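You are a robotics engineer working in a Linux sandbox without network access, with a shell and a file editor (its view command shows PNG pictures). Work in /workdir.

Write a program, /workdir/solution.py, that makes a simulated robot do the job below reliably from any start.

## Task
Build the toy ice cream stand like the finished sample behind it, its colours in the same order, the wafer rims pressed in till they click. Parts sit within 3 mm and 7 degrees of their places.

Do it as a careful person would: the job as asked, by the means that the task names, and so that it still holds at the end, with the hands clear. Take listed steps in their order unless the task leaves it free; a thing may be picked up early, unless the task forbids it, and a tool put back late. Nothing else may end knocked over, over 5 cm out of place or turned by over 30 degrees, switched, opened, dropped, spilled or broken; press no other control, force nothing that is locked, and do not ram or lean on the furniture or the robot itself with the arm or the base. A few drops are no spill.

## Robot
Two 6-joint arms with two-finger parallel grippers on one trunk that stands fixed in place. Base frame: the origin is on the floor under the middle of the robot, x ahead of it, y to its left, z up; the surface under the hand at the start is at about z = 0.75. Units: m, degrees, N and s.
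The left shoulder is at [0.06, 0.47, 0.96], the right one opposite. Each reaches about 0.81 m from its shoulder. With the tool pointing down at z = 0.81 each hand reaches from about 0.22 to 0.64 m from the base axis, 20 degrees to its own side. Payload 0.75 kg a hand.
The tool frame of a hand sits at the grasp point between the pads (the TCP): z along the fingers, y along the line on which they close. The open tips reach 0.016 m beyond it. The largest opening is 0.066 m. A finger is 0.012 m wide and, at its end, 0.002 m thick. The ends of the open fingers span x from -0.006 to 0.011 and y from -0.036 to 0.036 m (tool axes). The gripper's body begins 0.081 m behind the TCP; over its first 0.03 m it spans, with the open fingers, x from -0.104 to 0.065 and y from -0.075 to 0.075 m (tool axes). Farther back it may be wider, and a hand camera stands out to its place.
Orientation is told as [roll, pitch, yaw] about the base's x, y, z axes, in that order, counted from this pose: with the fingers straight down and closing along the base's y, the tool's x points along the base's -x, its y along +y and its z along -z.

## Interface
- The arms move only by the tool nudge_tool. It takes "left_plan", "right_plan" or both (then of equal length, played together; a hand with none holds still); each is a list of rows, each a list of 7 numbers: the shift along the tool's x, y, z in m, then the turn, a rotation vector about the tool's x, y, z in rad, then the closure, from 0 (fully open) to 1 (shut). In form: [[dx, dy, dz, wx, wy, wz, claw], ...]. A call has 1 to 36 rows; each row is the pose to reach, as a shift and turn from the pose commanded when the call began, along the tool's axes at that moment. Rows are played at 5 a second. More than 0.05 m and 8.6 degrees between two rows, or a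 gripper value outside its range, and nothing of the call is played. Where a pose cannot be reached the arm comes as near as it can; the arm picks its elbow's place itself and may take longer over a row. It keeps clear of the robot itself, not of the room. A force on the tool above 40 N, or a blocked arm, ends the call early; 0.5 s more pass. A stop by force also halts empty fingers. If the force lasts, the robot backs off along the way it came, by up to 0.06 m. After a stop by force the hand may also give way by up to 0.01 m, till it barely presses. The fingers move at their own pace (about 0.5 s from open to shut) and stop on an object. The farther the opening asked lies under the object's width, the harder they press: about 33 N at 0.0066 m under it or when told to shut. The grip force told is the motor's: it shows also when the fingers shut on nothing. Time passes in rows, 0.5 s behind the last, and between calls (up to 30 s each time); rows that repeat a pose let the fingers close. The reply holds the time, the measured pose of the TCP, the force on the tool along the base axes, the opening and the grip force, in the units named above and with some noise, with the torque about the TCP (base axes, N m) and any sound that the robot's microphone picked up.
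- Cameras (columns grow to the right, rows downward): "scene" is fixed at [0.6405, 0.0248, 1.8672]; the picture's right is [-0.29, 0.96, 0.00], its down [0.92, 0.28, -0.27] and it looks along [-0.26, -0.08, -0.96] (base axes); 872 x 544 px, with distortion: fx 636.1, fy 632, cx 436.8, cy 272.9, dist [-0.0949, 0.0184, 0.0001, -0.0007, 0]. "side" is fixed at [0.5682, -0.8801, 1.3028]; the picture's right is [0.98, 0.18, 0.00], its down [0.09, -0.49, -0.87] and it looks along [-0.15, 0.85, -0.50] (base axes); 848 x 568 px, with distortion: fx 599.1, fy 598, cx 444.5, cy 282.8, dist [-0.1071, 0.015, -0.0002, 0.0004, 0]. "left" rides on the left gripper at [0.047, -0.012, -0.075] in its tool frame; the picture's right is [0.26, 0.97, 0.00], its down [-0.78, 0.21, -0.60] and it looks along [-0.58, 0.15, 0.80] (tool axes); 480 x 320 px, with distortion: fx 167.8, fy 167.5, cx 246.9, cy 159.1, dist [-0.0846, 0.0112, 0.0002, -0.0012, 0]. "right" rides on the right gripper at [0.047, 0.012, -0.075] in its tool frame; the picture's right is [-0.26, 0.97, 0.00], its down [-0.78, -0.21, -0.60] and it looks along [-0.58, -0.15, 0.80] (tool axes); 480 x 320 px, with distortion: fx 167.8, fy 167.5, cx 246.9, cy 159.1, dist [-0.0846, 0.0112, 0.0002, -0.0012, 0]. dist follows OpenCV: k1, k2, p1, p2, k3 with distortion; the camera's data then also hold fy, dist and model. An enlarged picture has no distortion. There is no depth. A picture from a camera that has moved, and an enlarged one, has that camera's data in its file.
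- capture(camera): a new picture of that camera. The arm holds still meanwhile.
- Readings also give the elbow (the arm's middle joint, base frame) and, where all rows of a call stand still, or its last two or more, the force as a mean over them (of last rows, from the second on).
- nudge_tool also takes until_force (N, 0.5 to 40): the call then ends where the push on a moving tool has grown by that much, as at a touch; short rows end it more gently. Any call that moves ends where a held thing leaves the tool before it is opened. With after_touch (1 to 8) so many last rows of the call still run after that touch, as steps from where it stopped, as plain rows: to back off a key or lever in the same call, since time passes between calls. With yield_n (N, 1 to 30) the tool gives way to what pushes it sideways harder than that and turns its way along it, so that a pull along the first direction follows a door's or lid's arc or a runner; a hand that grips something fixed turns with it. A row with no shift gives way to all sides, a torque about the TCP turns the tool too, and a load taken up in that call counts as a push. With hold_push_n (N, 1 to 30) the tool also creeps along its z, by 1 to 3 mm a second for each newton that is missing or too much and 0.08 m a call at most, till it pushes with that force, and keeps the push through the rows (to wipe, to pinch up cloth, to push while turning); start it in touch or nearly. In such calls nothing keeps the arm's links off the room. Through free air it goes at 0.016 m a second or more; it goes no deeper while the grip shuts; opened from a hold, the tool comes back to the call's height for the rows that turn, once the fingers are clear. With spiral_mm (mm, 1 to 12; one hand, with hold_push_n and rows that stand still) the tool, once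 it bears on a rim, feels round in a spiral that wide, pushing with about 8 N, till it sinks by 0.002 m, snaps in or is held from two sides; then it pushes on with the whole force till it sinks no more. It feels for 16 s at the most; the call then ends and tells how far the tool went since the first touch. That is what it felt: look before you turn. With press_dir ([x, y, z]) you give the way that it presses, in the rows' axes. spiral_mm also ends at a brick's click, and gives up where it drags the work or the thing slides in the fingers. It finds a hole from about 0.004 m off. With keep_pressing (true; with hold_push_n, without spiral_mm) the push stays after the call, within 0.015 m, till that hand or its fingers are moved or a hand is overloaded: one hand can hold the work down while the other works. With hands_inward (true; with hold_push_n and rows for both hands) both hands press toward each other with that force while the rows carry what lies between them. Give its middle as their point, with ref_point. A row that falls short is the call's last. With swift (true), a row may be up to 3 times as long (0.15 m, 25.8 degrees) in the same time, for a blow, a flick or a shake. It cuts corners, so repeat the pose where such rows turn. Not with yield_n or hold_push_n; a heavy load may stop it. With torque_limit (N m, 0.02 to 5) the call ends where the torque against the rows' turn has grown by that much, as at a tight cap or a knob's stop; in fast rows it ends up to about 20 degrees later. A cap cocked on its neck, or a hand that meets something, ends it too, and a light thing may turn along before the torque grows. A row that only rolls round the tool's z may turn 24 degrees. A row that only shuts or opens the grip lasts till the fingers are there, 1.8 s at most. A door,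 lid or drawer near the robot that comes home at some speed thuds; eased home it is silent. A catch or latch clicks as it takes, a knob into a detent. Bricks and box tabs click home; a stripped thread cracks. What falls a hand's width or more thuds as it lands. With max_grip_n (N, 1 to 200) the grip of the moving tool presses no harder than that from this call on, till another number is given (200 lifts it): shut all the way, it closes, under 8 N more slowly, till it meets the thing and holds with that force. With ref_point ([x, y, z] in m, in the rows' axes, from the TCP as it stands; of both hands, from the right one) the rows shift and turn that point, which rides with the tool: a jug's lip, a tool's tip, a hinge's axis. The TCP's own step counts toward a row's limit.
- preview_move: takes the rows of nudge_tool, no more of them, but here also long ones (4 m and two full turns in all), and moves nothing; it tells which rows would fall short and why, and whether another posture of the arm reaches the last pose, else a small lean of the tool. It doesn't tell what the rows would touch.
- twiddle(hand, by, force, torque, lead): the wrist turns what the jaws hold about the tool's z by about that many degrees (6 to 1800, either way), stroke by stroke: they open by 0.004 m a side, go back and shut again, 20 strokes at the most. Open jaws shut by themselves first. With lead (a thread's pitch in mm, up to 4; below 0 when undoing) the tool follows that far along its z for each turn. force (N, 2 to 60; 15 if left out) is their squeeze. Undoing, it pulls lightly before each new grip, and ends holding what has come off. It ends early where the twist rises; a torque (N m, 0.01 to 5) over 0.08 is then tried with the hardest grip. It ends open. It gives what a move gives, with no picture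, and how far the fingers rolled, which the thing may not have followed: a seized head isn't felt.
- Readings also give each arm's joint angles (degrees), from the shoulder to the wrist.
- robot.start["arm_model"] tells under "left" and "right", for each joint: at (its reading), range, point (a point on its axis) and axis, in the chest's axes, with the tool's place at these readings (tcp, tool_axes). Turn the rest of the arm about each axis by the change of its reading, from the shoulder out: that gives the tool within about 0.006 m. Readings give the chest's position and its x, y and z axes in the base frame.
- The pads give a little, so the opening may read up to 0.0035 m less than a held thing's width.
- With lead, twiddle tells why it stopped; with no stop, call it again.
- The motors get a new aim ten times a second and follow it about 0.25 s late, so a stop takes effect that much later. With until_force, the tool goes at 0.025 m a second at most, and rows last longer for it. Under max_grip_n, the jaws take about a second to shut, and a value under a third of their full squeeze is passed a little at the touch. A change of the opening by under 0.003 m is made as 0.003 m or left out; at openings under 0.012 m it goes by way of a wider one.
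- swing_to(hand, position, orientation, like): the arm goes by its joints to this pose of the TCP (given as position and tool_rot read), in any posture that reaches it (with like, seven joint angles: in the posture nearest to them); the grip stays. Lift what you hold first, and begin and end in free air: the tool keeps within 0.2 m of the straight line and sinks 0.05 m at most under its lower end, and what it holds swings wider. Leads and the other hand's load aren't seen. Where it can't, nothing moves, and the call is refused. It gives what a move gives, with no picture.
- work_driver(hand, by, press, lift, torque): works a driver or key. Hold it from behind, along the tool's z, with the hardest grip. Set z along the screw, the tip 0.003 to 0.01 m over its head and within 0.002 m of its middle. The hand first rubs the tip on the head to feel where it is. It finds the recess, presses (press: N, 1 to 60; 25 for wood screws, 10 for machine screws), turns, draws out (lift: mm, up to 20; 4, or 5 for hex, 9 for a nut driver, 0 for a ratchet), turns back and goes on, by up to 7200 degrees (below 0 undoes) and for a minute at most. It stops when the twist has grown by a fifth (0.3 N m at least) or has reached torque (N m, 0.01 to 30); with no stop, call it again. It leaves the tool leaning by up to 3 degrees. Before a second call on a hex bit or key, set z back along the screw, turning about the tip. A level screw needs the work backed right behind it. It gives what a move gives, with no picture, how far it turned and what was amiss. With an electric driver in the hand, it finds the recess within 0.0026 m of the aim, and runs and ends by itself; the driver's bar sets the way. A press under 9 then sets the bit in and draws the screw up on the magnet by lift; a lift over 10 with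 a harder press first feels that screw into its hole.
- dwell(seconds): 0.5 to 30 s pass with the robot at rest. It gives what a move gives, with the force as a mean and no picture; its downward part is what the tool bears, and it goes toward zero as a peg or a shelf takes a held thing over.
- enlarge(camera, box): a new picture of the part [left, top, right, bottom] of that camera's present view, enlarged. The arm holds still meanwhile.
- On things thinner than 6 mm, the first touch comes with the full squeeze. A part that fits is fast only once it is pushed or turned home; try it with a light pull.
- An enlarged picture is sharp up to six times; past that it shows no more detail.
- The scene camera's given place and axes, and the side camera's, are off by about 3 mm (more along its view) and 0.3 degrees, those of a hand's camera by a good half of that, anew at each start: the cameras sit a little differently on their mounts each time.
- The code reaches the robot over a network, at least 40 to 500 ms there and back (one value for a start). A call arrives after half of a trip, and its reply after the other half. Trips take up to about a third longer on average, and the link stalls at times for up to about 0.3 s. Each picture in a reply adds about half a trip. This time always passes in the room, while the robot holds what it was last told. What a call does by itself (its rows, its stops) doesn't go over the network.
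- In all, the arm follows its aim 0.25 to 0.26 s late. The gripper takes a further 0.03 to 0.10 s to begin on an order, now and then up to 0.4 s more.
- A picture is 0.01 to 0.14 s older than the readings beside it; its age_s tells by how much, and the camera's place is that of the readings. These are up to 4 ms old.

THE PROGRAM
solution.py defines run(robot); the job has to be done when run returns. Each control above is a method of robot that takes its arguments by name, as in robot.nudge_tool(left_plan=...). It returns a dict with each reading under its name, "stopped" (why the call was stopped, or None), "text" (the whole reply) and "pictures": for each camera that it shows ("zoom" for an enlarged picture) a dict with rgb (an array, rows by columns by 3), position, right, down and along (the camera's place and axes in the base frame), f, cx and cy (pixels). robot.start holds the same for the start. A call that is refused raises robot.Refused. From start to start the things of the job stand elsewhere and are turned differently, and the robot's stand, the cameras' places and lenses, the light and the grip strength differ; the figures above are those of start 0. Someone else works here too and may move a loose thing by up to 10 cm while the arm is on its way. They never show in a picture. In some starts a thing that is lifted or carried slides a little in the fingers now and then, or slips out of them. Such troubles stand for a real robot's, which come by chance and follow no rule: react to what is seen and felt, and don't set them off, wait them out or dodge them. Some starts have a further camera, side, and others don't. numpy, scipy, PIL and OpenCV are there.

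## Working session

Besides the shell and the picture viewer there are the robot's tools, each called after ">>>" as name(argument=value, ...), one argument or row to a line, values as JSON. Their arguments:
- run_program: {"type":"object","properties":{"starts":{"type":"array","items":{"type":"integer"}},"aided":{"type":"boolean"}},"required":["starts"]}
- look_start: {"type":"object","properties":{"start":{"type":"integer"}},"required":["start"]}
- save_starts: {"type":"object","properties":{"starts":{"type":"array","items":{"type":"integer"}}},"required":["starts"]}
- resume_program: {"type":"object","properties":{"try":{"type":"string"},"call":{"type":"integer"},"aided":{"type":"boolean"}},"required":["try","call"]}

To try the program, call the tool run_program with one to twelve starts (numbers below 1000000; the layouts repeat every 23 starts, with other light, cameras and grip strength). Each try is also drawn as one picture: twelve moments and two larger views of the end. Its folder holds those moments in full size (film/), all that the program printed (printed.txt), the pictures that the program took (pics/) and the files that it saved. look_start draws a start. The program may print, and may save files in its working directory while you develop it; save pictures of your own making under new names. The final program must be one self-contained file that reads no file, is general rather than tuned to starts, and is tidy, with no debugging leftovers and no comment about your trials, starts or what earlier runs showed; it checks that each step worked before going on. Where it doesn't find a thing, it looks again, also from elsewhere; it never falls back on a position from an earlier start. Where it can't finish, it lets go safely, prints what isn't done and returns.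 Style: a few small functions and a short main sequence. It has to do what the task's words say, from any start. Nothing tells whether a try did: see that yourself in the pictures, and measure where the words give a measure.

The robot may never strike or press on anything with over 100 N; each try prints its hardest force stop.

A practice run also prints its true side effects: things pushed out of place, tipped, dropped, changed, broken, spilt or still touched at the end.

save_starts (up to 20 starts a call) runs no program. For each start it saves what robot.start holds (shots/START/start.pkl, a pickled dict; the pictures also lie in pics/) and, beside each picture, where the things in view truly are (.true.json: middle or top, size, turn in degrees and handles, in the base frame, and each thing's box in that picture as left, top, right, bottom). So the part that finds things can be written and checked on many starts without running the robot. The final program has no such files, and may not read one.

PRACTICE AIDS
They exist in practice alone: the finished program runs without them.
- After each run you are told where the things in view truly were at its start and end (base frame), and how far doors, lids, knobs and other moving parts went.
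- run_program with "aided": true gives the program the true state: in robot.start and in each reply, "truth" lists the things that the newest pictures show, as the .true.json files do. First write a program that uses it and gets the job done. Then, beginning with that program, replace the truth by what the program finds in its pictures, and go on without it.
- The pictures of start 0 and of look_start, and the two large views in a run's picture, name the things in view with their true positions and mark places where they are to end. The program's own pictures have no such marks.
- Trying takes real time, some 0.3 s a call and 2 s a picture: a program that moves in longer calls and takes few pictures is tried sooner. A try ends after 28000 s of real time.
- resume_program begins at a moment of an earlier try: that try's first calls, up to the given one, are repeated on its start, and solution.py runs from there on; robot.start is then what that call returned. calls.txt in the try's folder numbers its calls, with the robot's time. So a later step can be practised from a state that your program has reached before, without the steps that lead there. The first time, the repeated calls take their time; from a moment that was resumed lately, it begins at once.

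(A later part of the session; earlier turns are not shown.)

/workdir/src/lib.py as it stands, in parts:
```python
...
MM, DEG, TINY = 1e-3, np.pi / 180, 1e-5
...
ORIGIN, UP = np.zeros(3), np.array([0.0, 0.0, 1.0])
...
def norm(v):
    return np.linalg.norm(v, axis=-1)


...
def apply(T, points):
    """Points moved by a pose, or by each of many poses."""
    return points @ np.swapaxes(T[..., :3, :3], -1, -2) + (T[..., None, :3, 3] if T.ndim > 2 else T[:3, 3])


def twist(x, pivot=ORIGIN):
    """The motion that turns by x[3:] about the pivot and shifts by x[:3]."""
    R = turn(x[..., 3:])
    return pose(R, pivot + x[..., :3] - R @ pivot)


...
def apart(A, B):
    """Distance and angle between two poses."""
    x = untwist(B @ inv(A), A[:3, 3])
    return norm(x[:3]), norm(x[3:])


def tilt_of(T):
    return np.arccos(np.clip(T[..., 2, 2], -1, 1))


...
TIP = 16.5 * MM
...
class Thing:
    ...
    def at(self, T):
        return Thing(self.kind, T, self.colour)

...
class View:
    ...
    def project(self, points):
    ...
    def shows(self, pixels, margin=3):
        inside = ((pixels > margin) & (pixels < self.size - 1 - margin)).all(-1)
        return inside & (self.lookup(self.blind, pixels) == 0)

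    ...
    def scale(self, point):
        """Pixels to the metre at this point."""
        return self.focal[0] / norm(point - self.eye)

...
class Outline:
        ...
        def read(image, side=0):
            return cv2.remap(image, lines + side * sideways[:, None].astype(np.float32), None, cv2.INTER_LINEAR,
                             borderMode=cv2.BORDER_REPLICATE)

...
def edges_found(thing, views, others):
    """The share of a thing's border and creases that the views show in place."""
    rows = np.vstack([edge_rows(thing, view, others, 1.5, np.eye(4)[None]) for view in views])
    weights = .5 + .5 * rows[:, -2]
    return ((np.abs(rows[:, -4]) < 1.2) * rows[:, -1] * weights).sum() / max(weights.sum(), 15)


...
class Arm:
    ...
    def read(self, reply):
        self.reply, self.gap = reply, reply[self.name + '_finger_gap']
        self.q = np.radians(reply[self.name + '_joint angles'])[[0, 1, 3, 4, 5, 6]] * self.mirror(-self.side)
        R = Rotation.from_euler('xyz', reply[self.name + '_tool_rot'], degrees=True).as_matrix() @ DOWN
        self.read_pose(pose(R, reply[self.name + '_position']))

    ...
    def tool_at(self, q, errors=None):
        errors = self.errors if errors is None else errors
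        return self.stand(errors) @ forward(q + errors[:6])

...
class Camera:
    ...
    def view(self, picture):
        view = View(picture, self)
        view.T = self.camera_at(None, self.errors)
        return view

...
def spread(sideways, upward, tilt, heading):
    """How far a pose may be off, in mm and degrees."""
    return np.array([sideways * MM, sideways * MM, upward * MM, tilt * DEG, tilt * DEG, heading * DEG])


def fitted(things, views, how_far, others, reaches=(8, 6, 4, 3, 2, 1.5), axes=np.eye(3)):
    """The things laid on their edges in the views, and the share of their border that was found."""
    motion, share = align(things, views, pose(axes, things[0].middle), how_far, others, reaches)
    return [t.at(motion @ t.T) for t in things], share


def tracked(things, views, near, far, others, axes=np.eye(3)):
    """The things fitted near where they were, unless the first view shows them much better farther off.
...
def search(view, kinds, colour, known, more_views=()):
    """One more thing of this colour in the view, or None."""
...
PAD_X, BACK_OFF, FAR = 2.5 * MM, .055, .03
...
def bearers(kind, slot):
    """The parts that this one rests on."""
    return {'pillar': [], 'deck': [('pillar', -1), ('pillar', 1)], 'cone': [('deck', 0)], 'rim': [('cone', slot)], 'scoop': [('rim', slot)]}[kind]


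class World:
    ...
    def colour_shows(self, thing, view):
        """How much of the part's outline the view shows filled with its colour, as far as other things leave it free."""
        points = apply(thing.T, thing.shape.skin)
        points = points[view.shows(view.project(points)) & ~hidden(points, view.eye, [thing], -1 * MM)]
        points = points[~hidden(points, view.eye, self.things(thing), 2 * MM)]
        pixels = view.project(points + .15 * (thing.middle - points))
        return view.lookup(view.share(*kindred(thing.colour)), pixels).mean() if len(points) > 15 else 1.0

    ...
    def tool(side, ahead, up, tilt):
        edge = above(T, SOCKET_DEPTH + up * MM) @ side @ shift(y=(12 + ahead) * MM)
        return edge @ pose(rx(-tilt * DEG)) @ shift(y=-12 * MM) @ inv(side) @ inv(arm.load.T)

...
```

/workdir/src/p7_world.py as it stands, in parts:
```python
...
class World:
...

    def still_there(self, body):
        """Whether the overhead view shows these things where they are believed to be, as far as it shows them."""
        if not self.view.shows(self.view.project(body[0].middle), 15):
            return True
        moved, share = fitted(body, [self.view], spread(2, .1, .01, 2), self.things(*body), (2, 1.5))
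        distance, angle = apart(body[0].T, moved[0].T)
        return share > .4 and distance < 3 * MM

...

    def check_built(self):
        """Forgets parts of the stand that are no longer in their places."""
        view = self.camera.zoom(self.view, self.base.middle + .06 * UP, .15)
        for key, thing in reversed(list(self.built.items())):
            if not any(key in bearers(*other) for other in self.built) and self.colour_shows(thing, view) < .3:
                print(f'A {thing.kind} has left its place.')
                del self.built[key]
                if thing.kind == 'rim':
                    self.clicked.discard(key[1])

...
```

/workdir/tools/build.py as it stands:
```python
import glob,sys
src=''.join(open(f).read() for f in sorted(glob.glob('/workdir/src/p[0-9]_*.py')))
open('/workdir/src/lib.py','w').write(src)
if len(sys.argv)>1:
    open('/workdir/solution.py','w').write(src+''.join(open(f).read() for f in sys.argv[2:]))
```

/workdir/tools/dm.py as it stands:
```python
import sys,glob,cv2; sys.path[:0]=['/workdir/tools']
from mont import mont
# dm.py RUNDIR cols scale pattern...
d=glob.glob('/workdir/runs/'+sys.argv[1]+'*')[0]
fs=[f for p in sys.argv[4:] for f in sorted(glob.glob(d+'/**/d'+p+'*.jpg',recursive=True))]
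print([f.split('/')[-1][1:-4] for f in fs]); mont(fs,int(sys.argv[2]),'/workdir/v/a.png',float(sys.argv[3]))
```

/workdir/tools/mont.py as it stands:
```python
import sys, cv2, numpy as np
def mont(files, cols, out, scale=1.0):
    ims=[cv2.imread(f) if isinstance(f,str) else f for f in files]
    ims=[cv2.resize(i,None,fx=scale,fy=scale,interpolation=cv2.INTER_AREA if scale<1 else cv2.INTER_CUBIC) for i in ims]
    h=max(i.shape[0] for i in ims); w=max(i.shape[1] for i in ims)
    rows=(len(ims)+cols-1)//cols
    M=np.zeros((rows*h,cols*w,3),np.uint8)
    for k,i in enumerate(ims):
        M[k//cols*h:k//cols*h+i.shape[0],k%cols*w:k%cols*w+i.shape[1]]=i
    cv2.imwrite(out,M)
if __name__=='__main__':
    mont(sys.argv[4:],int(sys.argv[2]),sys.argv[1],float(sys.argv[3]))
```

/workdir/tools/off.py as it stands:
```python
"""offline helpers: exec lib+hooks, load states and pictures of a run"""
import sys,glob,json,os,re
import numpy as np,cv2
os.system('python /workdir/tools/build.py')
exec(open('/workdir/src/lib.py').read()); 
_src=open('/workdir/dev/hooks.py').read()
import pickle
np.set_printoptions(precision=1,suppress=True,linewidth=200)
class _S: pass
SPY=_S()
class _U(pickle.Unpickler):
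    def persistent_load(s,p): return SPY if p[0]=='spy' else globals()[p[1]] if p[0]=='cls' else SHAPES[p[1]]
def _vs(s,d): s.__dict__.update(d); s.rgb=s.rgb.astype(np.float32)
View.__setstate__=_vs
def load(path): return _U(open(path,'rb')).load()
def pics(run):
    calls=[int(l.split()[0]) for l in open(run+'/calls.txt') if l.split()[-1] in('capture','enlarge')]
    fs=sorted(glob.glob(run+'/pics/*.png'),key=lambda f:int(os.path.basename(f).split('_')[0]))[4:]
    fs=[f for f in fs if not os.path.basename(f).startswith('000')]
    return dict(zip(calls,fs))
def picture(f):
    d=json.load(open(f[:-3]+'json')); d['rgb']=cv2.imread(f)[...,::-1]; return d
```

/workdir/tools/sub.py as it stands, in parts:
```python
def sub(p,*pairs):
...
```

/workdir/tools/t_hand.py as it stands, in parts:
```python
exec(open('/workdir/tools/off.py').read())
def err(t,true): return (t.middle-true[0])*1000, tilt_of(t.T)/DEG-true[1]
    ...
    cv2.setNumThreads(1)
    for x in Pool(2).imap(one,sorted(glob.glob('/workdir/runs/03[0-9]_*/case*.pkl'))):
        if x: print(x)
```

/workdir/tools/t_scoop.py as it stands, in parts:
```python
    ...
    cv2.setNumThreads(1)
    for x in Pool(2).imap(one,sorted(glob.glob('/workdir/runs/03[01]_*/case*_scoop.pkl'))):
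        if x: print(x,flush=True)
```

```bash
cd /workdir && sed -n 118,233p runs/036_start19/log.txt | cut -c1-190; python tools/dm.py 036_start19 3 .6 0252_refit_cone 0252_refit_deck 0254_survey 0278_hand 0282_refit_cone 0284_survey; ls runs/036_start19 | grep -E "^d02[5-9]"
```

```text
#226 t=466 cpu=86 PICK cone brown [639.1 325.9 761.1] tilt 72 left usual [  0  69  30   0  10 -40] w 54.0 tool 32 q [  2.3  61.6  49.  -38.3  72.  -78.2]
   #231 refit cone [-0.1 -0.5  1.4][ 0.1 -0.   0. ] share 0.99   ERR[ 0.  -0.3  0.7] -0.3 -
   #233 refit cone [ 0. -0.  0.][-0.2  0.4  0.3] share 0.98   ERR[-0.  -0.4  0.6] -0.2 -
   #236 shut 51.5
   #238 in_hand gap 51.5/54.0 [0.6 1.6 0.8][-0.5  0.4  0.1] share 0.98  ERR[-1.   0.3 -0.9] 0.0 -
#238 PUT base [533.9 -18.1 775.9]
   #243 in_hand gap 51.5/54.0 [-0.2  0.3  0.9][ 0.1  0.  -0.3] share 0.92  ERR[ 0.7 -1.  -0.3] -0.8 -0.3
   #243 refit deck [0.3 0.1 0. ][-0.   0.  -0.1] share 0.82   ERR[0.1 0.2 0. ] 0.0 -0.2
   #243 lower q [-39.8  44.1  57.4 -26.5  42.1  32.6] tool 40
      #244 at [ 0.6  0.  22.8][ 0.1 -0.3 -0.2] F [ 1.4 -0.8  3.1]
      #245 at [-0.2  0.9  0.5][ 0.1 -0.2 -0.2] F [-4.7  3.5  3.7]
   #246 in_hand gap 51.5/54.0 [ 0.8 -1.4 -1.8][0.5 0.1 0.3] share 0.57  ERR[-1.1 -0.5  0.3] -0.9 -1.1
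   #246 refit deck [ 1.6  1.4 -0. ][-0.  -0.   1.3] share 0.39   ERR[ 3.7 -1.4 -0. ] -1.0 1.1 !!
   sits_at True [-4.8  1.1  0.5][ 0.1 -0.  -2.2]
   #252 refit cone [0.6 1.5 1.4][1.2 0.2 0.9] share 0.59   ERR[-2.4  2.3  1.7] 1.3 -0.2 !!
   #252 refit deck [-0.8 -0.7  0. ][ 0.   0.  -1.3] share 0.77   ERR[ 0.9 -0.1  0. ] 0.0 -0.2
   sits_at False [-0.4 -4.1  1.8][  1.   -1.2 120. ]
Trying again: the cone does not sit in its place
      shows cone 0.91
   #254 survey new: [] missing []
      TRUE base [0.532, -0.012, 0.758] -93.0 de(0,0,73;0,0) pi(108,-0,44;1,0) pi(-108,0,44;0,0) co(0,0,61;0,0) co(-68,0,61;0,0)
#254 t=519 cpu=90 PICK cone brown [ 290.9 -456.8  760.6] tilt 72 right usual [ 0 69 30  0 10 30] w 54.0 tool 42 q [ 37.6  25.4 132.5 -33.7  56.3 160.4]
   #259 refit cone [0.7 0.7 2.3][0.  0.2 0.1] share 1.00   ERR[0.  0.1 0.9] -0.4 -
   #261 refit cone [-0.  -0.1 -0.1][-0.  0.  0.] share 1.00   ERR[0.  0.1 0.9] -0.4 -
   #264 shut 51.9
   #266 in_hand gap 51.9/54.0 [ 7.9 -0.1 12.3][ -0.5 -18.8   0.2] share 0.43 FAR ERR[  0.5 -28.6  21.6] 76.4 1.6 !!
#266 PUT base [531.3 -85.2 775.9]
   #271 in_hand gap 51.9/54.0 [-0.1  0.1 -0.2][0.1 0.3 0. ] share 0.41  ERR[-21.8  -1.8 -28.1] -76.5 - !!
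   #271 refit deck [-0.4 -0.4 -0. ][ 0.  -0.  -0.1] share 1.00   ERR[ 0.3 -0.7 -0. ] 0.0 -0.3
   #271 lower q [ 52.7  34.3  80.6 -54.1  46.8 -91.8] tool 49
      #272 at [-0.4  1.1 22.5][-0.2 -0.3  0.4] F [0.6 1.2 1.9]
      #273 at [-0.7 -0.7 20.8][-0.4  0.1  0.1] F [-2.9 -3.4 -0.8]
      #274 at [ 0.2  0.8 21.5][-0.1 -0.1  0.2] F [0.4 0.8 0.1]
      #275 at [2.  0.8 4. ][-0.1 -0.5  0.4] F [-1.1 -1.9  6.8]
   #276 in_hand gap 51.5/54.0 [-1.4 -0.1 -0.4][-0.1  0.8 -0. ] share 0.37  ERR[-21.8  -2.5 -26.1] -70.7 - !!
   #276 refit deck [-1.1  1.1  0. ][ 0.  -0.   0.1] share 0.70   ERR[-0.7  0.4  0. ] -1.0 -0.2
   sits_at True [ 1.6 -1.9  3.2][-0.2 -1.3  0.2]
   #282 refit cone [-0.7  2.4 -3.5][ 1.2 -1.2  0.1] share 0.64   ERR[-23.2  -1.8 -29.5] -69.3 - !!
   #282 refit deck [ 0.9 -0.2  0. ][0.  0.  0.1] share 0.79   ERR[-0.8  0.1  0. ] 0.0 -0.0
   sits_at True [ 0.8  0.1 -0.3][   3.9    1.5 -179.7]
      shows cone 0.76
      shows cone 0.92
   #284 survey new: [] missing []
      TRUE base [0.532, -0.012, 0.758] -93.0 de(-0,1,73;0,0) pi(108,-0,44;1,0) pi(-108,0,44;0,0) co(-0,1,61;0,0) co(-68,0,61;0,0) co(65,22,90;-23,72)
#284 t=580 cpu=93 PICK cone brown [531.8 -14.9 812.6] tilt 1 right usual [  0  69   0   0  10 -40] w 47.5 tool 41 q [ 34.5  52.5  55.1  43.7  50.3 -72.7]
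   #288 refit cone [ 4.2 -3.5 -1.3][-3.1 -3.3  0. ] share 0.47   ERR[-1.2  0.5  0.2] 3.6 -0.1 !!
   #290 refit cone [-1.1  5.3 -1.6][ 3.2  2.8 -0.2] share 0.62 FAR  ERR[-0.6  3.8 -1.3] 1.3 -0.4 !!
   sits_at True [-3.3 -1.7 -1.1][  0.5  -1.5 119.7]
      shows cone 0.91
      shows cone 0.76
      shows cone 0.92
   #295 survey new: [] missing []
      TRUE base [0.532, -0.012, 0.758] -93.0 de(-0,1,73;0,0) pi(108,-0,44;1,0) pi(-108,0,44;0,0) co(-0,1,61;0,0) co(-68,0,61;0,0) co(65,22,90;-23,72)
#295 t=605 cpu=96 PICK rim tan [386.  342.5 758.5] tilt 0 left usual [ 0.  12.7  0.   0.   8.  40. ] w 50.9 tool 40 q [  2.3  34.4 113.3 -47.1  59.6 -35.1]
   #299 refit rim [ 0. -0.  0.][0. 0. 0.] share 0.00  BAD ERR[-82.  -31.4   0.6] 0.0 9.9 !!
Trying again: the rim is not where it was
      shows cone 0.91
      shows cone 0.75
      shows cone 0.91
   #307 survey new: [('rim', [467.0, 374.0, 759.0], 0)] missing []
      TRUE base [0.532, -0.012, 0.758] -93.0 de(-0,1,73;0,0) pi(108,-0,44;1,0) pi(-108,0,44;0,0) co(-0,1,61;0,0) co(-68,0,61;0,0) co(65,22,90;-23,72)
#307 t=620 cpu=100 PICK rim tan [467.4 374.1 758.5] tilt 0 left usual [ 0.  12.7  0.   0.   5.  40. ] w 50.9 tool 40 q [  4.7  46.6  85.4 -36.5  76.8 -38.6]
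   #311 refit rim [ 0. -0.  0.][-0.  0.  0.] share 0.92   ERR[-0.4 -0.   0.6] 0.0 0.3
   #313 refit rim [ 0. -0.  0.][-0.  0. -0.] share 0.86   ERR[-0.3 -0.   0.6] 0.0 0.3
   #316 shut 49.9
   #318 in_hand gap 49.9/50.9 [ 1.4  1.2 -0.1][ 0.  -1.3  0. ] share 0.84  ERR[ 0.4 -0.1  0.4] 0.0 -0.4
#318 PUT base [530.9 -84.8 837. ]
   #325 in_hand gap 49.9/50.9 [-0.4  0.   0.1][ 0.1  1.9 -0.1] share 1.00  ERR[-0.9 -0.8  1.1] 0.6 0.1
   #325 refit deck [-3. -1.  0.][ 0.  -0.  -0.5] share 0.65   ERR[-0.6 -1.1  0. ] -3.0 -0.5
   #325 lower q [-51.7  56.8  40.2  14.3  44.7 149.8] tool 41
      #326 at [ 2.8 -1.2 29.2][-1.1 -1.   0.1] F [-2.7  5.5  6.7]
      #327 at [ 0.8  0.8 28.6][-0.  -0.1  0.3] F [-6.   8.1  5.7]
      #328 at [ 0.4  0.8 28.5][0.1 0.  0.3] F [-7.2  7.5  4.6]
      #329 at [ 9.8 -1.5 24.9][-2.2 -1.9  0.3] F [ 2.  -0.8 18.4]
   #330 in_hand gap 49.9/50.9 [0.4 0.3 0.3][ 0.  -6.7 -0.2] share 1.00  ERR[ 0.3 -1.9 -0. ] -1.9 0.9
   #330 refit deck [ 1.3 -2.  -0. ][ 0.  -0.   0.5] share 0.49   ERR[-0.3 -1.1 -0. ] -2.0 -0.0
   sits_at False [ 9.8  1.5 23.9][ 1.6  3.8 -0. ]
   #337 in_hand gap 49.9/50.9 [ 0.   0.  -0.2][-0.2  0.   0.2] share 0.94  ERR[-0.1 -1.4 -0.3] -2.3 0.5
   #337 refit deck [1.3 0.7 0. ][-0.   0.  -0.1] share 0.67   ERR[-0.  -1.5 -0. ] 0.0 -0.2
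   #337 lower q [-52.5  54.1  48.5  20.6  35.7 143.3] tool 46
      #338 at [-0.8 -2.6 23.8][-0.6 -0.4 -0.3] F [-3.5  5.8  3.3]
      #339 at [-1.7 -2.9 23.2][-0.6 -0.2 -0.2] F [-4.4  3.7  1. ]
      #340 at [-1.6 -0.3 23.8][ 0.4 -0.  -0.1] F [-5.3  6.8  0.5]
      #341 at [-1.5 -1.  23.9][ 0.3 -0.2 -0.4] F [ 3.8 -5.3  1.8]
      #342 at [-1.6 -0.9 23.7][ 0.2 -0.  -0.2] F [-0.4  0.   1.8]
      #343 at [-0.1 -7.4 22.8][-1.7 -1.3 -0.3] F [-4.3  4.8 14. ]
   #344 in_hand gap 49.9/50.9 [ 0.3 -0.1 -0.5][-0.2 -1.2 -0.1] share 0.91  ERR[-0.4 -0.8 -0.1] -0.8 0.4
   #344 refit deck [0. 0. 0.][-0. -0. -0.] share 0.23  BAD ERR[-0.  -0.5 -1. ] -4.0 -0.2 !!
   sits_at False [ 0.3 -5.  23.4][-1.2 -0.2 -0.4]
   #348 in_hand gap 49.9/50.9 [-0.   0.2 -0. ][0.5 0.3 0.2] share 0.94  ERR[-0.6 -0.6  0.8] -1.0 0.8
   #348 refit deck [0.3 0.3 0. ][-0. -0. -0.] share 0.82   ERR[-0.7 -1.1 -0. ] 0.0 -0.2
   #348 lower q [-52.6  53.6  49.4  23.3  34.3 141.2] tool 47
      #349 at [-0.4 -0.6 22.8][-0.2 -0.4 -0.1] F [0.  0.  2.4]
      #350 at [ 1.2 -3.3 13.1][-1.  -1.  -0.4] F [-0.7 -0.1  8.8]
   #351 in_hand gap 49.9/50.9 [-0.1 -0.2  0.3][-0.  -0.5  0.1] share 0.98  ERR[-0.6 -0.7 -0.8] -1.2 0.4
   #351 refit deck [-1.9 -0.2  0. ][ 0.  -0.   0.4] share 0.49   ERR[-0.6  0.6 -1. ] -8.0 -0.8 !!
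   sits_at False [ 3.2 -1.4 12.7][-0.5 -0.5 -0.8]
   #355 in_hand gap 49.9/50.9 [-0.3  0.3  0.5][-0.2  2.1 -0.1] share 0.87  ERR[ 0.5 -1.4 -0. ] -0.1 0.8
   #355 refit deck [2.  0.3 0. ][-0.   0.  -0.1] share 0.89   ERR[-0.6 -1.1 -0. ] 0.0 0.1
   #355 lower q [-52.7  53.3  50.1  23.4  33.6 140.5] tool 48
      #356 at [ 0.9  1.1 21.4][-0.4 -0.5 -0. ] F [-6.3  8.9  1. ]
      #357 at [ 0.7 -0.5 23.3][-0.1 -0.2  0. ] F [-5.8  8.5 -0.5]
      #358 at [ 1.5 -3.5  7.9][-0.9 -0.9 -0.4] F [0.  1.5 6.8]
   #359 in_hand gap 49.9/50.9 [ 0.4 -0.4 -0.9][-0.7 -1.5  0.1] share 0.74  ERR[-0.2 -0.3  0.3] -2.3 0.1
   #359 refit deck [-2.2 -3.   0. ][ 0.  -0.   0.4] share 0.69   ERR[ 0.2 -2.1 -1. ] -6.0 -0.5 !!
   sits_at False [3.7 1.7 8.7][-0.3  0.6 -1.4]
Trying again: the rim does not go in
   #366 lower q [ -4.2  28.9 117.5 -31.6  75.9 -20.5] tool 47
      #367 at [ 0.5 -1.1 14.6][-0.1  0.1  0.4] F [-3.5  0.9  2.2]
      #368 at [ 1.4 -0.5 13.7][-0.  -0.2  0.4] F [ 3.8 -0.3 -3.9]
      #369 at [-0.1  0.  13. ][ 0.1 -0.1  0.2] F [ 3.2 -0.1 -2.5]
      #370 at [ 0.7  0.2 -1.4][ 0.2 -0.2  0. ] F [-2.8 -0.3  2.4]
      shows cone 0.83
      shows cone 0.20
A cone has left its place.
      shows cone 0.84
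['0252_refit_cone', '0252_refit_deck', '0254_survey', '0282_refit_cone', '0284_survey']
d0252_refit_cone.jpg
d0252_refit_deck.jpg
d0254_survey.jpg
d0259_refit_cone.jpg
d0261_refit_cone.jpg
d0266_hand_cone.jpg
d0271_hand_cone.jpg
d0271_refit_deck.jpg
d0276_hand_cone.jpg
d0276_refit_deck.jpg
d0282_refit_cone.jpg
d0282_refit_deck.jpg
d0284_survey.jpg
d0288_refit_cone.jpg
d0290_refit_cone.jpg
d0295_survey.jpg
d0299_refit_rim.jpg
```

```bash
cd /workdir && python tools/dm.py 036_start19 2 .9 0246_hand 0246_refit_deck 0266_hand 0271_hand 0276_hand 0282_refit_cone
```

```text
['0246_hand_cone', '0246_refit_deck', '0266_hand_cone', '0271_hand_cone', '0276_hand_cone', '0282_refit_cone']
```

View /workdir/v/a.png

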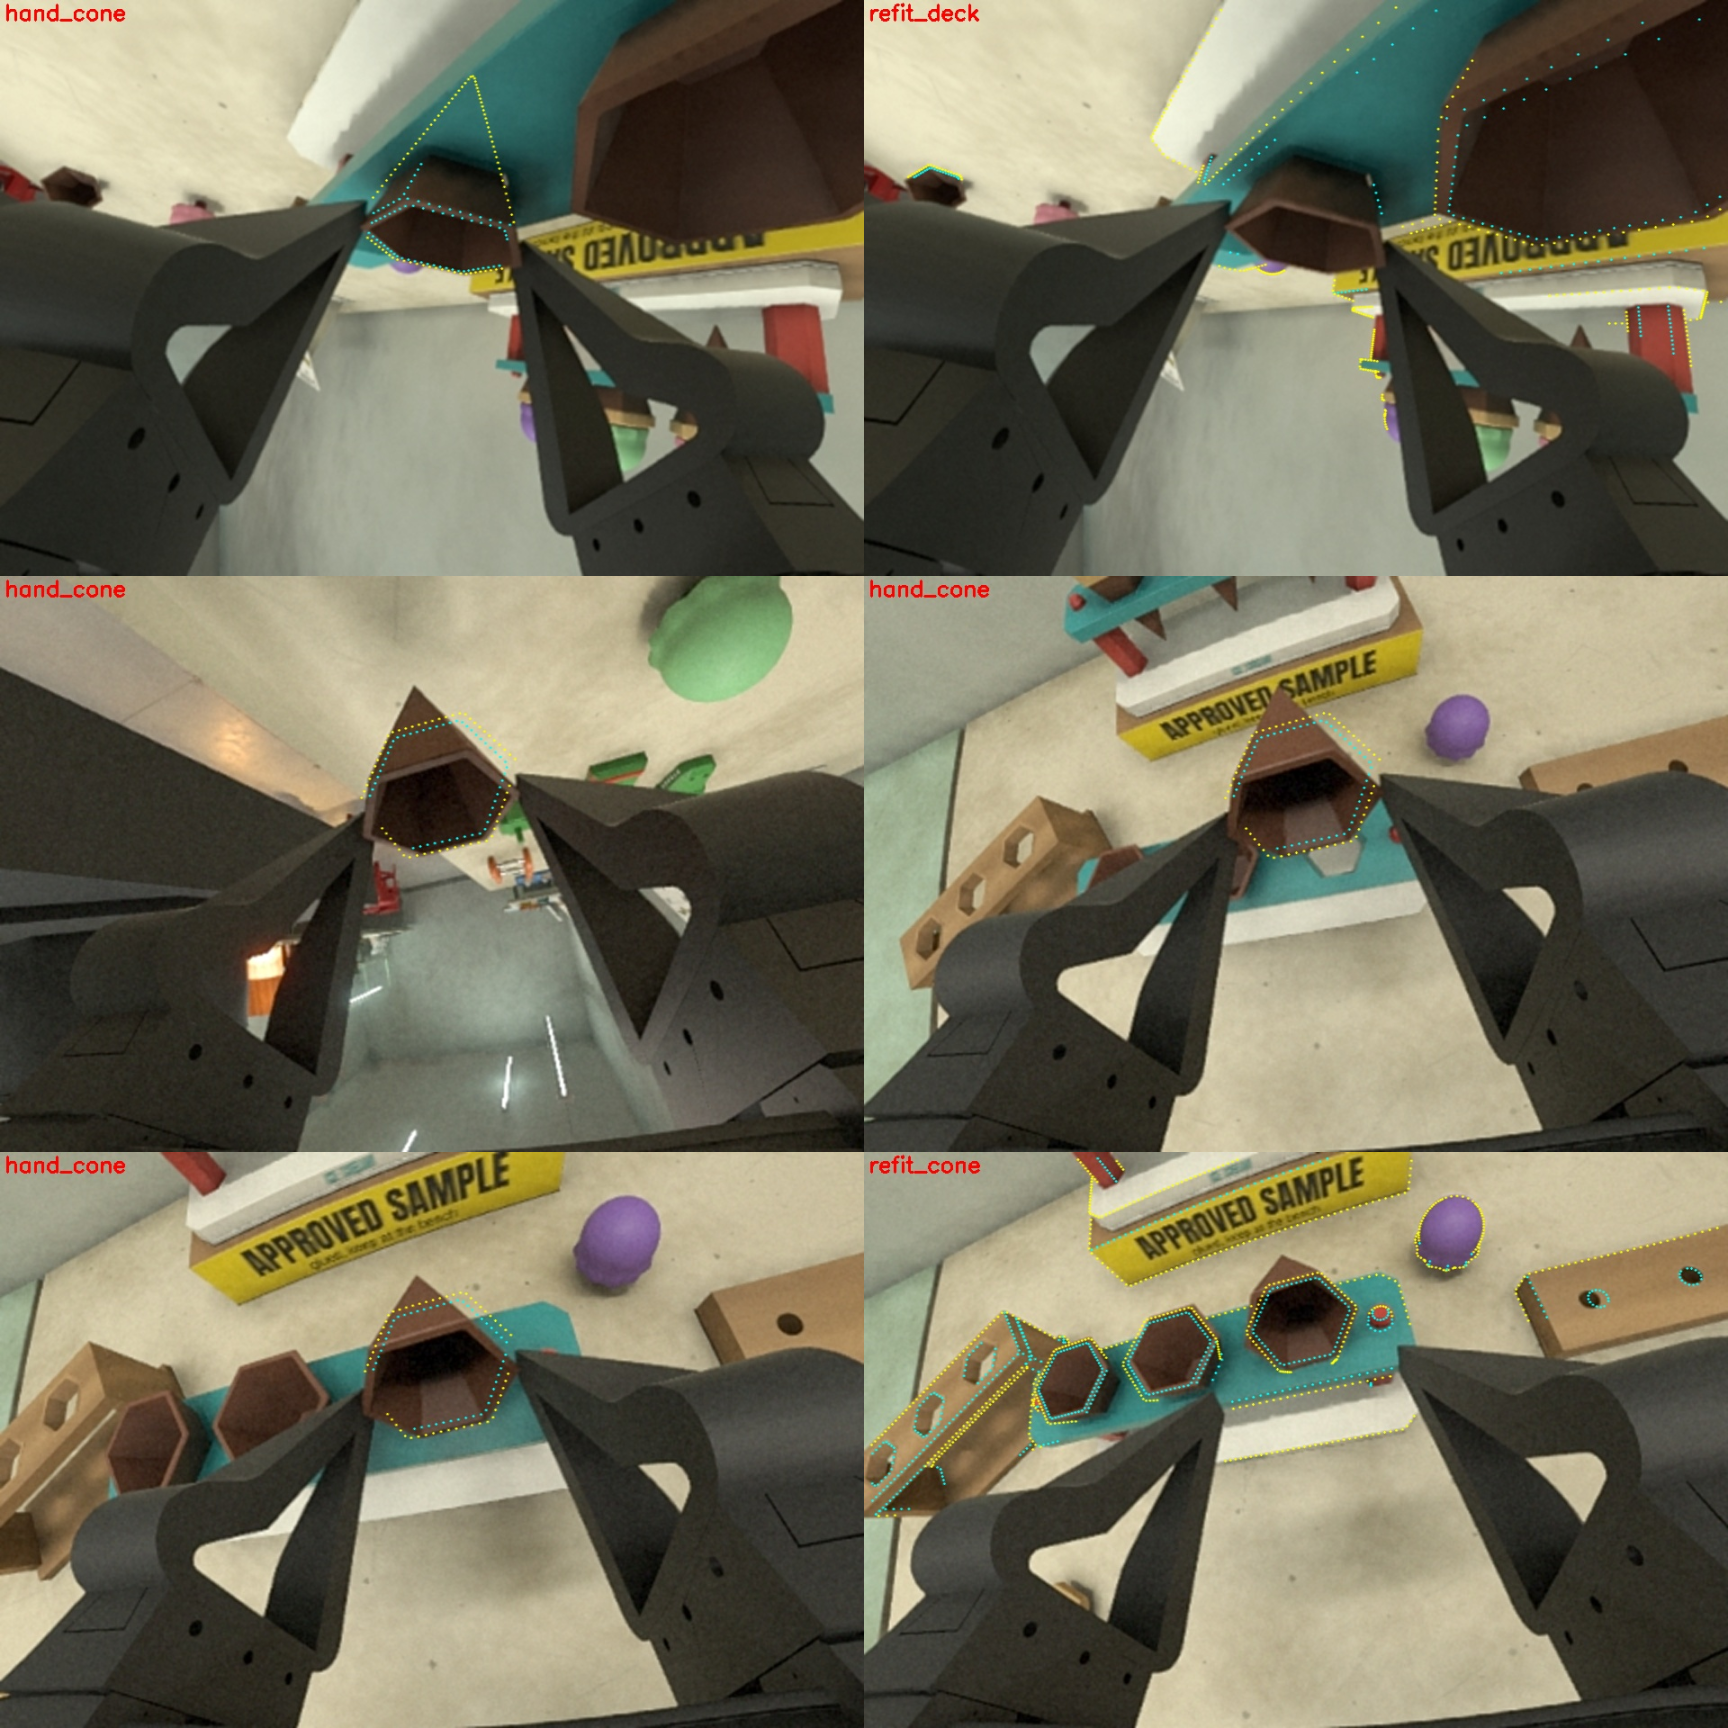

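```bash
cd /workdir && cat > tools/t_share.py <<'E'
import re,glob,sys,numpy as np,collections
rows=collections.defaultdict(list)
for f in sorted(sum([glob.glob(f'/workdir/runs/{p}*_start*/log.txt') for p in sys.argv[1:]],[])):
    kind=None; state=''
    for l in open(f):
        m=re.search(r'PICK (\w+)',l)
        if m: kind=m[1]; state='pick'
        if ' PUT ' in l: state='put'
        if ' PRESS ' in l: state='press'
        m=re.search(r'#(\d+) (refit (\w+)|in_hand).*share ([\d.]+)(.*)ERR\[(.*)\] (\S+)',l)
        if m:
            e=np.linalg.norm([float(x) for x in m[6].split()]); k=('hand '+kind) if m[2]=='in_hand' else f'{state} {m[3]}'
            rows[k].append((float(m[4]),e,abs(float(m[7])),f.split('/')[-2]+'#'+m[1]))
for k,v in sorted(rows.items()):
    a=np.array([x[:3] for x in v]); bad=(a[:,1]>3)|(a[:,2]>5)
    print(k,len(a),'good share pct 0,2,10,50',np.percentile(a[~bad,0],[0,2,10,50]).round(2),'err50/95',np.percentile(a[~bad,1],[50,95]).round(1))
    print('     bad:',*['%.2f/%.0f/%.0f %s;'%x for x,b in zip(v,bad) if b and x[0]>.3][:14])
E
python tools/t_share.py 031 034 035 036
```

```text
hand cone 245 good share pct 0,2,10,50 [0.52 0.64 0.79 0.93] err50/95 [1.6 2.6]
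     bad: 0.98/5/5 031_start7#254; 1.00/4/3 031_start8#185; 1.00/3/2 034_start5#187; 0.90/4/0 034_start5#310; 0.47/12/14 035_start12#86; 0.46/12/14 035_start12#90; 0.49/13/14 035_start12#94; 0.61/3/0 035_start12#251; 1.00/4/1 035_start14#225; 0.89/3/1 035_start14#256; 0.88/4/0 035_start14#263; 0.88/3/0 035_start14#312; 1.00/3/0 035_start14#339; 0.41/17/15 036_start10#80;
hand deck 68 good share pct 0,2,10,50 [0.89 0.92 0.98 1.  ] err50/95 [0.8 1.4]
     bad:
hand pillar 122 good share pct 0,2,10,50 [0.71 0.73 0.87 1.  ] err50/95 [1.  1.8]
     bad:
hand rim 184 good share pct 0,2,10,50 [0.74 0.84 0.92 0.99] err50/95 [1.1 1.8]
     bad: 0.76/4/8 034_start3#349; 0.96/3/8 034_start3#356; 0.74/3/8 034_start3#361; 0.94/3/6 034_start3#365; 0.68/4/5 034_start3#371; 0.96/3/5 034_start3#376;
hand scoop 167 good share pct 0,2,10,50 [0.3  0.43 0.71 0.93] err50/95 [1.  1.9]
     bad: 0.64/1/162 031_start7#539; 0.59/2/163 031_start7#543; 0.59/2/163 031_start7#550; 0.64/2/145 031_start7#634; 0.51/2/147 031_start7#639; 0.50/2/144 031_start7#646; 0.60/1/146 031_start7#653; 0.48/0/144 031_start7#658; 0.65/1/146 031_start7#664; 0.58/1/144 031_start7#668; 0.60/1/146 031_start7#675; 0.52/1/144 031_start7#680;
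pick cone 188 good share pct 0,2,10,50 [0.47 0.73 0.83 0.98] err50/95 [0.9 1.9]
     bad: 1.00/26/0 031_start7#219; 0.88/26/1 031_start7#221; 0.71/9/1 035_start14#305; 0.99/4/0 035_start14#307; 0.99/4/0 035_start14#332; 1.00/3/0 035_start14#334; 0.62/4/1 036_start19#290; 0.50/64/2 036_start19#432; 0.61/68/0 036_start19#436; 0.38/50/12 036_start19#457; 0.34/50/12 036_start19#459;
pick deck 36 good share pct 0,2,10,50 [0.86 0.87 0.96 1.  ] err50/95 [0.4 0.7]
     bad:
pick pillar 77 good share pct 0,2,10,50 [0.21 0.55 0.82 0.98] err50/95 [0.4 0.7]
     bad:
pick rim 112 good share pct 0,2,10,50 [0.4  0.63 0.76 0.9 ] err50/95 [0.7 1.3]
     bad:
pick scoop 111 good share pct 0,2,10,50 [0.5  0.51 0.71 0.9 ] err50/95 [0.5 1.2]
     bad: 0.62/2/163 031_start7#532; 0.55/2/163 031_start7#534; 0.58/3/161 031_start7#627; 0.46/3/161 031_start7#629; 0.41/1/12 031_start7#703; 0.44/4/4 031_start7#705; 0.47/2/109 034_start10#491; 0.51/3/107 034_start10#493; 0.64/2/8 034_start9#424;
press deck 68 good share pct 0,2,10,50 [0.51 0.58 0.65 0.77] err50/95 [0.8 1.9]
     bad:
put base 184 good share pct 0,2,10,50 [0.   0.   0.15 0.82] err50/95 [0.8 1.5]
     bad: 0.93/3/0 031_start7#123;
put cone 80 good share pct 0,2,10,50 [0.57 0.69 0.79 0.93] err50/95 [0.8 1.8]
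     bad: 0.96/4/3 031_start0#286; 0.70/14/42 031_start7#240; 0.80/7/1 031_start8#232; 0.87/5/2 034_start5#287; 1.00/3/0 035_start14#237; 0.59/4/1 036_start19#252; 0.64/38/69 036_start19#282;
put deck 514 good share pct 0,2,10,50 [0.23 0.5  0.69 0.86] err50/95 [0.9 1.8]
     bad: 0.77/3/0 031_start2#482; 0.57/4/2 035_start14#320; 0.39/4/1 036_start19#246; 0.49/1/8 036_start19#351; 0.69/2/6 036_start19#359;
put pillar 38 good share pct 0,2,10,50 [0.6  0.71 0.83 0.99] err50/95 [0.7 1.8]
     bad:
put rim 52 good share pct 0,2,10,50 [0.71 0.72 0.81 0.99] err50/95 [1.  1.9]
     bad:
put scoop 52 good share pct 0,2,10,50 [0.54 0.59 0.71 0.86] err50/95 [1.1 1.8]
     bad: 0.51/3/161 031_start7#557; 0.75/3/3 035_start14#560;
```

```bash
cd /workdir && export OMP_NUM_THREADS=1 OPENBLAS_NUM_THREADS=1 && cat > /tmp/t.py <<'E'
exec(open('/workdir/tools/off.py').read())
import collections
rows=collections.defaultdict(list)
for r in sorted(glob.glob('/workdir/runs/03[1456]_start*')):
    for f in sorted(glob.glob(r+'/case*.pkl')):
        if not f.endswith(('cone.pkl','rim.pkl','scoop.pkl','pillar.pkl')): continue
        things,views,near,far,others,axes,true,what=load(f)
        if what!='refit' or len(views)!=2 or abs(near[0]-.002)>1e-6 or true is None: continue
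        (t,),share,_=tracked(things,views,near,far,others,axes)
        e=norm(t.middle-true[0])*1000; dt=abs(tilt_of(t.T)/DEG-true[1])
        rows[t.kind].append((share,edges_found(t,views[:1],others),edges_found(t,views[1:],others),e,dt,f.split('/')[-2]+f[-17:]))
for k,v in rows.items():
    a=np.array([x[:5] for x in v]); bad=(a[:,3]>4)|(a[:,4]>6)
    print(k,len(a)); print((np.percentile(a[~bad,:3],[0,2,10,50],axis=0).T*100).round())
    for x,b in zip(v,bad):
        if b: print('   %.2f %.2f %.2f err %.0f/%.0f %s'%x)
E
time python /tmp/t.py; grep -n "refit(world, \[thing\], \[view" src/p8_job.py
```

```text
pillar 38
[[60. 71. 83. 99.]
 [67. 70. 78. 86.]
 [51. 68. 81. 88.]]
cone 80
[[57. 64. 79. 93.]
 [65. 67. 74. 85.]
 [15. 24. 73. 92.]]
   0.70 0.58 0.17 err 14/42 031_start7case0240_cone.pkl
   0.80 0.74 0.15 err 7/1 031_start8case0232_cone.pkl
   0.87 0.60 0.29 err 5/2 034_start5case0287_cone.pkl
   0.64 0.56 0.07 err 38/69 036_start19case0282_cone.pkl
rim 52
[[71. 72. 81. 99.]
 [67. 70. 75. 85.]
 [35. 36. 85. 92.]]
scoop 52
[[54. 59. 71. 86.]
 [52. 56. 72. 82.]
 [15. 34. 42. 60.]]
   0.51 0.51 0.43 err 3/161 031_start7ase0557_scoop.pkl
172:    seen = refit(world, [thing], [view, world.camera.zoom(world.view, thing.middle, thing.shape.radius + .03)], spread(2, 2, 3, 3))
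real	0m47.971s
user	0m39.117s
sys	0m7.476s
```

```bash
cd /workdir && export OMP_NUM_THREADS=1 OPENBLAS_NUM_THREADS=1 && cat > /tmp/t.py <<'E'
exec(open('/workdir/tools/off.py').read())
import collections
rows=collections.defaultdict(list)
for r in sorted(glob.glob('/workdir/runs/03[1456]_start*')):
    P=pics(r)
    for f in sorted(glob.glob(r+'/survey*.pkl')):
        w=load(f)[0]; n=int(f[-8:-4])
        if not w.built: continue
        z=[P[k] for k in sorted(P) if k>n and 'zoom' in P[k]]
        if not z: continue
        v=w.camera.view(picture(z[0]))
        if norm(v.project(w.base.middle+.06*UP)-v.size/2)>60: continue
        for key,t in w.built.items():
            if not any(key in bearers(*o) for o in w.built):
                rows[t.kind].append((fitted([t],[v],spread(2,.1,.01,2),w.things(t),(5,3,2,1.5))[1],w.colour_shows(t,v),f.split('/')[-2]+f[-8:]))
for k,v in rows.items():
    a=np.array([x[:2] for x in v]); print(k,len(a),(np.percentile(a,[0,2,10,50],axis=0).T*100).round().tolist())
    print('   ',*['%.2f %.2f %s;'%x for x in sorted(v)[:9]])
E
time python /tmp/t.py
```

```text
pillar 62 [[57.0, 61.0, 80.0, 91.0], [88.0, 89.0, 91.0, 94.0]]
    0.57 0.92 031_start00131.pkl; 0.60 0.94 031_start00131.pkl; 0.63 0.93 031_start00096.pkl; 0.71 0.95 034_start100181.pkl; 0.72 0.93 036_start190159.pkl; 0.80 0.93 036_start180176.pkl; 0.80 0.94 034_start100151.pkl; 0.82 0.93 035_start40191.pkl; 0.82 0.95 031_start70162.pkl;
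deck 38 [[59.0, 59.0, 61.0, 79.0], [71.0, 71.0, 73.0, 80.0]]
    0.59 0.71 035_start140269.pkl; 0.59 0.71 035_start140204.pkl; 0.59 0.71 035_start140237.pkl; 0.61 0.75 031_start20187.pkl; 0.61 0.74 031_start20214.pkl; 0.63 0.81 035_start40227.pkl; 0.64 0.81 035_start40286.pkl; 0.65 0.81 031_start70240.pkl; 0.65 0.81 035_start40254.pkl;
cone 288 [[0.0, 86.0, 95.0, 100.0], [20.0, 83.0, 84.0, 89.0]]
    0.00 0.20 036_start190374.pkl; 0.26 0.76 036_start190282.pkl; 0.26 0.76 036_start190293.pkl; 0.26 0.76 036_start190301.pkl; 0.75 0.91 031_start20404.pkl; 0.86 0.91 031_start20455.pkl; 0.86 0.91 035_start140326.pkl; 0.88 0.90 031_start20318.pkl; 0.88 0.90 031_start20307.pkl;
rim 296 [[78.0, 83.0, 88.0, 98.0], [93.0, 95.0, 95.0, 96.0]]
    0.78 0.94 031_start70693.pkl; 0.79 0.96 034_start30500.pkl; 0.81 0.96 034_start30605.pkl; 0.82 0.96 036_start180508.pkl; 0.82 0.96 034_start30568.pkl; 0.82 0.96 034_start30550.pkl; 0.83 0.95 031_start00537.pkl; 0.83 0.96 034_start30518.pkl; 0.83 0.96 031_start70498.pkl;
scoop 109 [[40.0, 42.0, 49.0, 64.0], [80.0, 85.0, 88.0, 93.0]]
    0.40 0.85 035_start140560.pkl; 0.42 0.87 035_start140588.pkl; 0.42 0.94 036_start100499.pkl; 0.45 0.94 034_start100526.pkl; 0.46 0.88 035_start140525.pkl; 0.47 0.95 034_start50533.pkl; 0.48 0.92 036_start100558.pkl; 0.48 0.95 034_start100473.pkl; 0.48 0.95 036_start100530.pkl;
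real	0m57.579s
user	0m50.163s
sys	0m6.700s
```

```bash
cd /workdir && python - <<'E'
import sys; sys.path.insert(0,'tools'); from sub import sub
sub('src/p7_world.py',
 (("    def still_there(self, body):","    def check_built"),'''    def shown_in_place(self, body, view):
        """The share of these things' border that an overhead view shows near where it is believed to be, and how far off."""
        if not view.shows(view.project(body[0].middle), 15):
            return 1.0, 0.0
        reaches = np.maximum(np.array([3.5, 2, 1]) * MM * view.scale(body[0].middle), 1.5)
        moved, share = fitted(body, [view], spread(2, .1, .01, 2), self.things(*body), reaches)
        return share, apart(body[0].T, moved[0].T)[0]

    def still_there(self, body):
        share, distance = self.shown_in_place(body, self.view)
        return share > .4 and distance < 3 * MM

'''),
 ("            if not any(key in bearers(*other) for other in self.built) and self.colour_shows(thing, view) < .3:\n",
  "            topmost = not any(key in bearers(*other) for other in self.built)\n"
  "            if topmost and self.shown_in_place([thing], view)[0] < {'cone': .55, 'rim': .5}.get(thing.kind, .25):\n"),
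)
E
cat tools/sub.py; sed -n '/def shown_in_place/,/def survey/p' src/p7_world.py
```

```text
def sub(p,*pairs):
    p='/workdir/'+p; s=open(p).read()
    for a,b in pairs:
        if isinstance(a,tuple):
            i=s.index(a[0]); j=s.index(a[1],i) if a[1] else len(s); s=s[:i]+b+s[j:]
        else:
            assert a in s,(p,a); s=s.replace(a,b)
    open(p,'w').write(s)
    def shown_in_place(self, body, view):
        """The share of these things' border that an overhead view shows near where it is believed to be, and how far off."""
        if not view.shows(view.project(body[0].middle), 15):
            return 1.0, 0.0
        reaches = np.maximum(np.array([3.5, 2, 1]) * MM * view.scale(body[0].middle), 1.5)
        moved, share = fitted(body, [view], spread(2, .1, .01, 2), self.things(*body), reaches)
        return share, apart(body[0].T, moved[0].T)[0]

    def still_there(self, body):
        share, distance = self.shown_in_place(body, self.view)
        return share > .4 and distance < 3 * MM

    def check_built(self):
        """Forgets parts of the stand that are no longer in their places."""
        view = self.camera.zoom(self.view, self.base.middle + .06 * UP, .15)
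        for key, thing in reversed(list(self.built.items())):
            topmost = not any(key in bearers(*other) for other in self.built)
            if topmost and self.shown_in_place([thing], view)[0] < {'cone': .55, 'rim': .5}.get(thing.kind, .25):
                print(f'A {thing.kind} has left its place.')
                del self.built[key]
                if thing.kind == 'rim':
                    self.clicked.discard(key[1])

    def survey(self, look_around=False):
```

```bash
cd /workdir && export OMP_NUM_THREADS=1 OPENBLAS_NUM_THREADS=1 && cat > /tmp/t.py <<'E'
exec(open('/workdir/tools/off.py').read())
import collections,time
n=0
for r in sorted(glob.glob('/workdir/runs/03[1456]_start*')):
    for f in sorted(glob.glob(r+'/case*.pkl')):
        if not f.endswith(('cone.pkl','rim.pkl','scoop.pkl','pillar.pkl')): continue
        things,views,near,far,others,axes,true,what=load(f)
        if what!='hand' or true is None: continue
        (t,),share,_=tracked(things,views,near,far,others,axes); n+=1
        if share>.75: continue
        v=views[0]; tool=v.camera.tool_at(v.q); t0=time.time()
        sw=twist(np.outer(np.arange(-90,91,15)*DEG,np.r_[ORIGIN,tool[:3,1]]),apply(tool,np.array([PAD_X,0,TIP-8*MM])))
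        c=[fitted([things[0].at(s@things[0].T)],views,(near+far)/2,others,axes=axes) for s in sw]
        sc=[edges_found(x[0][0],views,others) for x in c]; i=int(np.argmax(sc)); b=c[i][0][0]
        E=lambda t:'%.0f/%.0f'%(norm(t.middle-true[0])*1000,abs(tilt_of(t.T)/DEG-true[1]))
        e0=edges_found(t,views,others)
        if sc[i]>e0+.04 or norm(t.middle-true[0])>.004: print(f.split('/')[-2][:11],f.split('case')[1],'share %.2f edges %.2f'%(share,e0),E(t),'->',i*15-90,'share %.2f edges %.2f'%(c[i][1],sc[i]),E(b),'%.1fs'%(time.time()-t0))
print(n)
E
time python /tmp/t.py
```

```text
031_start0 0089_pillar.pkl share 0.74 edges 0.75 1/1 -> -15 share 0.97 edges 0.88 1/1 0.3s
031_start7 0257_cone.pkl share 0.17 edges 0.11 6/5 -> 15 share 0.16 edges 0.12 4/3 0.3s
031_start7 0539_scoop.pkl share 0.64 edges 0.64 1/162 -> -60 share 0.78 edges 0.75 1/102 0.4s
031_start7 0543_scoop.pkl share 0.59 edges 0.59 2/163 -> -60 share 0.66 edges 0.67 1/101 0.3s
031_start7 0550_scoop.pkl share 0.59 edges 0.59 2/163 -> -45 share 0.70 edges 0.68 1/114 0.3s
031_start7 0639_scoop.pkl share 0.51 edges 0.51 2/147 -> -75 share 0.78 edges 0.76 2/67 0.4s
031_start7 0646_scoop.pkl share 0.50 edges 0.50 2/144 -> 0 share 0.64 edges 0.74 2/143 0.4s
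031_start7 0653_scoop.pkl share 0.60 edges 0.60 1/146 -> 0 share 0.77 edges 0.80 1/143 0.4s
031_start7 0658_scoop.pkl share 0.48 edges 0.48 0/144 -> -90 share 0.78 edges 0.74 3/64 0.4s
031_start7 0664_scoop.pkl share 0.65 edges 0.65 1/146 -> -15 share 0.72 edges 0.80 1/137 0.4s
031_start7 0668_scoop.pkl share 0.58 edges 0.58 1/144 -> -30 share 0.75 edges 0.75 1/122 0.4s
031_start7 0675_scoop.pkl share 0.60 edges 0.60 1/145 -> 0 share 0.75 edges 0.79 1/142 0.4s
031_start7 0680_scoop.pkl share 0.52 edges 0.52 1/143 -> -75 share 0.70 edges 0.71 5/67 0.4s
031_start7 0710_scoop.pkl share 0.30 edges 0.30 2/4 -> 15 share 0.46 edges 0.47 5/15 0.4s
031_start7 0714_scoop.pkl share 0.67 edges 0.63 1/4 -> -15 share 0.76 edges 0.72 1/8 0.4s
031_start8 0530_scoop.pkl share 0.71 edges 0.67 0/0 -> 15 share 0.77 edges 0.74 1/7 0.3s
034_start10 0081_cone.pkl share 0.21 edges 0.16 9/4 -> -75 share 0.15 edges 0.15 13/34 0.3s
034_start3 0289_cone.pkl share 0.70 edges 0.64 1/1 -> -15 share 0.82 edges 0.75 4/1 0.3s
034_start3 0361_rim.pkl share 0.74 edges 0.71 3/8 -> 30 share 0.92 edges 0.88 1/6 0.4s
034_start3 0371_rim.pkl share 0.68 edges 0.71 4/5 -> 15 share 0.92 edges 0.86 2/3 0.4s
034_start3 0591_scoop.pkl share 0.65 edges 0.62 1/0 -> -90 share 0.67 edges 0.67 5/88 0.4s
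034_start5 0251_cone.pkl share 0.52 edges 0.44 1/0 -> 0 share 0.67 edges 0.53 1/1 0.4s
034_start5 0496_scoop.pkl share 0.73 edges 0.67 1/3 -> -30 share 0.77 edges 0.76 2/22 0.4s
035_start12 0086_cone.pkl share 0.47 edges 0.44 12/14 -> 15 share 0.53 edges 0.45 14/16 0.3s
035_start12 0090_cone.pkl share 0.46 edges 0.41 12/14 -> 0 share 0.49 edges 0.44 13/16 0.3s
035_start12 0094_cone.pkl share 0.49 edges 0.44 13/14 -> 0 share 0.47 edges 0.42 13/16 0.3s
035_start12 0251_cone.pkl share 0.61 edges 0.49 3/0 -> 0 share 0.97 edges 0.84 2/1 0.3s
035_start12 0258_cone.pkl share 0.66 edges 0.59 3/1 -> 0 share 0.67 edges 0.67 2/3 0.3s
035_start12 0527_scoop.pkl share 0.39 edges 0.37 1/0 -> -90 share 0.43 edges 0.45 4/82 0.3s
035_start14 0515_scoop.pkl share 0.59 edges 0.57 1/0 -> -90 share 0.67 edges 0.71 5/85 0.4s
035_start15 0278_cone.pkl share 0.57 edges 0.60 1/2 -> 0 share 0.69 edges 0.65 2/4 0.3s
035_start15 0485_scoop.pkl share 0.72 edges 0.70 1/2 -> 0 share 0.81 edges 0.75 1/3 0.4s
035_start16 0463_scoop.pkl share 0.54 edges 0.50 1/0 -> -15 share 0.64 edges 0.60 2/13 0.3s
035_start16 0506_scoop.pkl share 0.69 edges 0.69 1/0 -> 15 share 0.72 edges 0.75 1/13 0.4s
036_start10 0080_cone.pkl share 0.41 edges 0.36 17/15 -> -60 share 0.45 edges 0.36 20/44 0.3s
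036_start10 0085_cone.pkl share 0.40 edges 0.38 11/6 -> -30 share 0.41 edges 0.38 13/14 0.3s
036_start10 0088_cone.pkl share 0.45 edges 0.40 13/7 -> 0 share 0.46 edges 0.39 12/9 0.3s
036_start17 0304_cone.pkl share 0.56 edges 0.64 2/0 -> -15 share 0.87 edges 0.69 5/1 0.3s
036_start17 0473_scoop.pkl share 0.73 edges 0.72 1/0 -> -15 share 0.80 edges 0.79 3/14 0.4s
036_start19 0266_cone.pkl share 0.43 edges 0.33 36/76 -> 60 share 0.87 edges 0.86 2/0 0.3s
036_start19 0271_cone.pkl share 0.41 edges 0.31 36/77 -> 0 share 0.40 edges 0.31 36/77 0.4s
036_start19 0276_cone.pkl share 0.37 edges 0.28 34/71 -> 30 share 0.36 edges 0.33 20/38 0.3s
036_start19 0359_rim.pkl share 0.74 edges 0.66 1/2 -> 15 share 1.00 edges 0.87 1/2 0.4s
036_start9 0245_cone.pkl share 0.73 edges 0.74 9/17 -> 15 share 0.98 edges 0.97 1/2 0.3s
718
real	1m5.125s
user	1m2.325s
sys	0m1.541s
```

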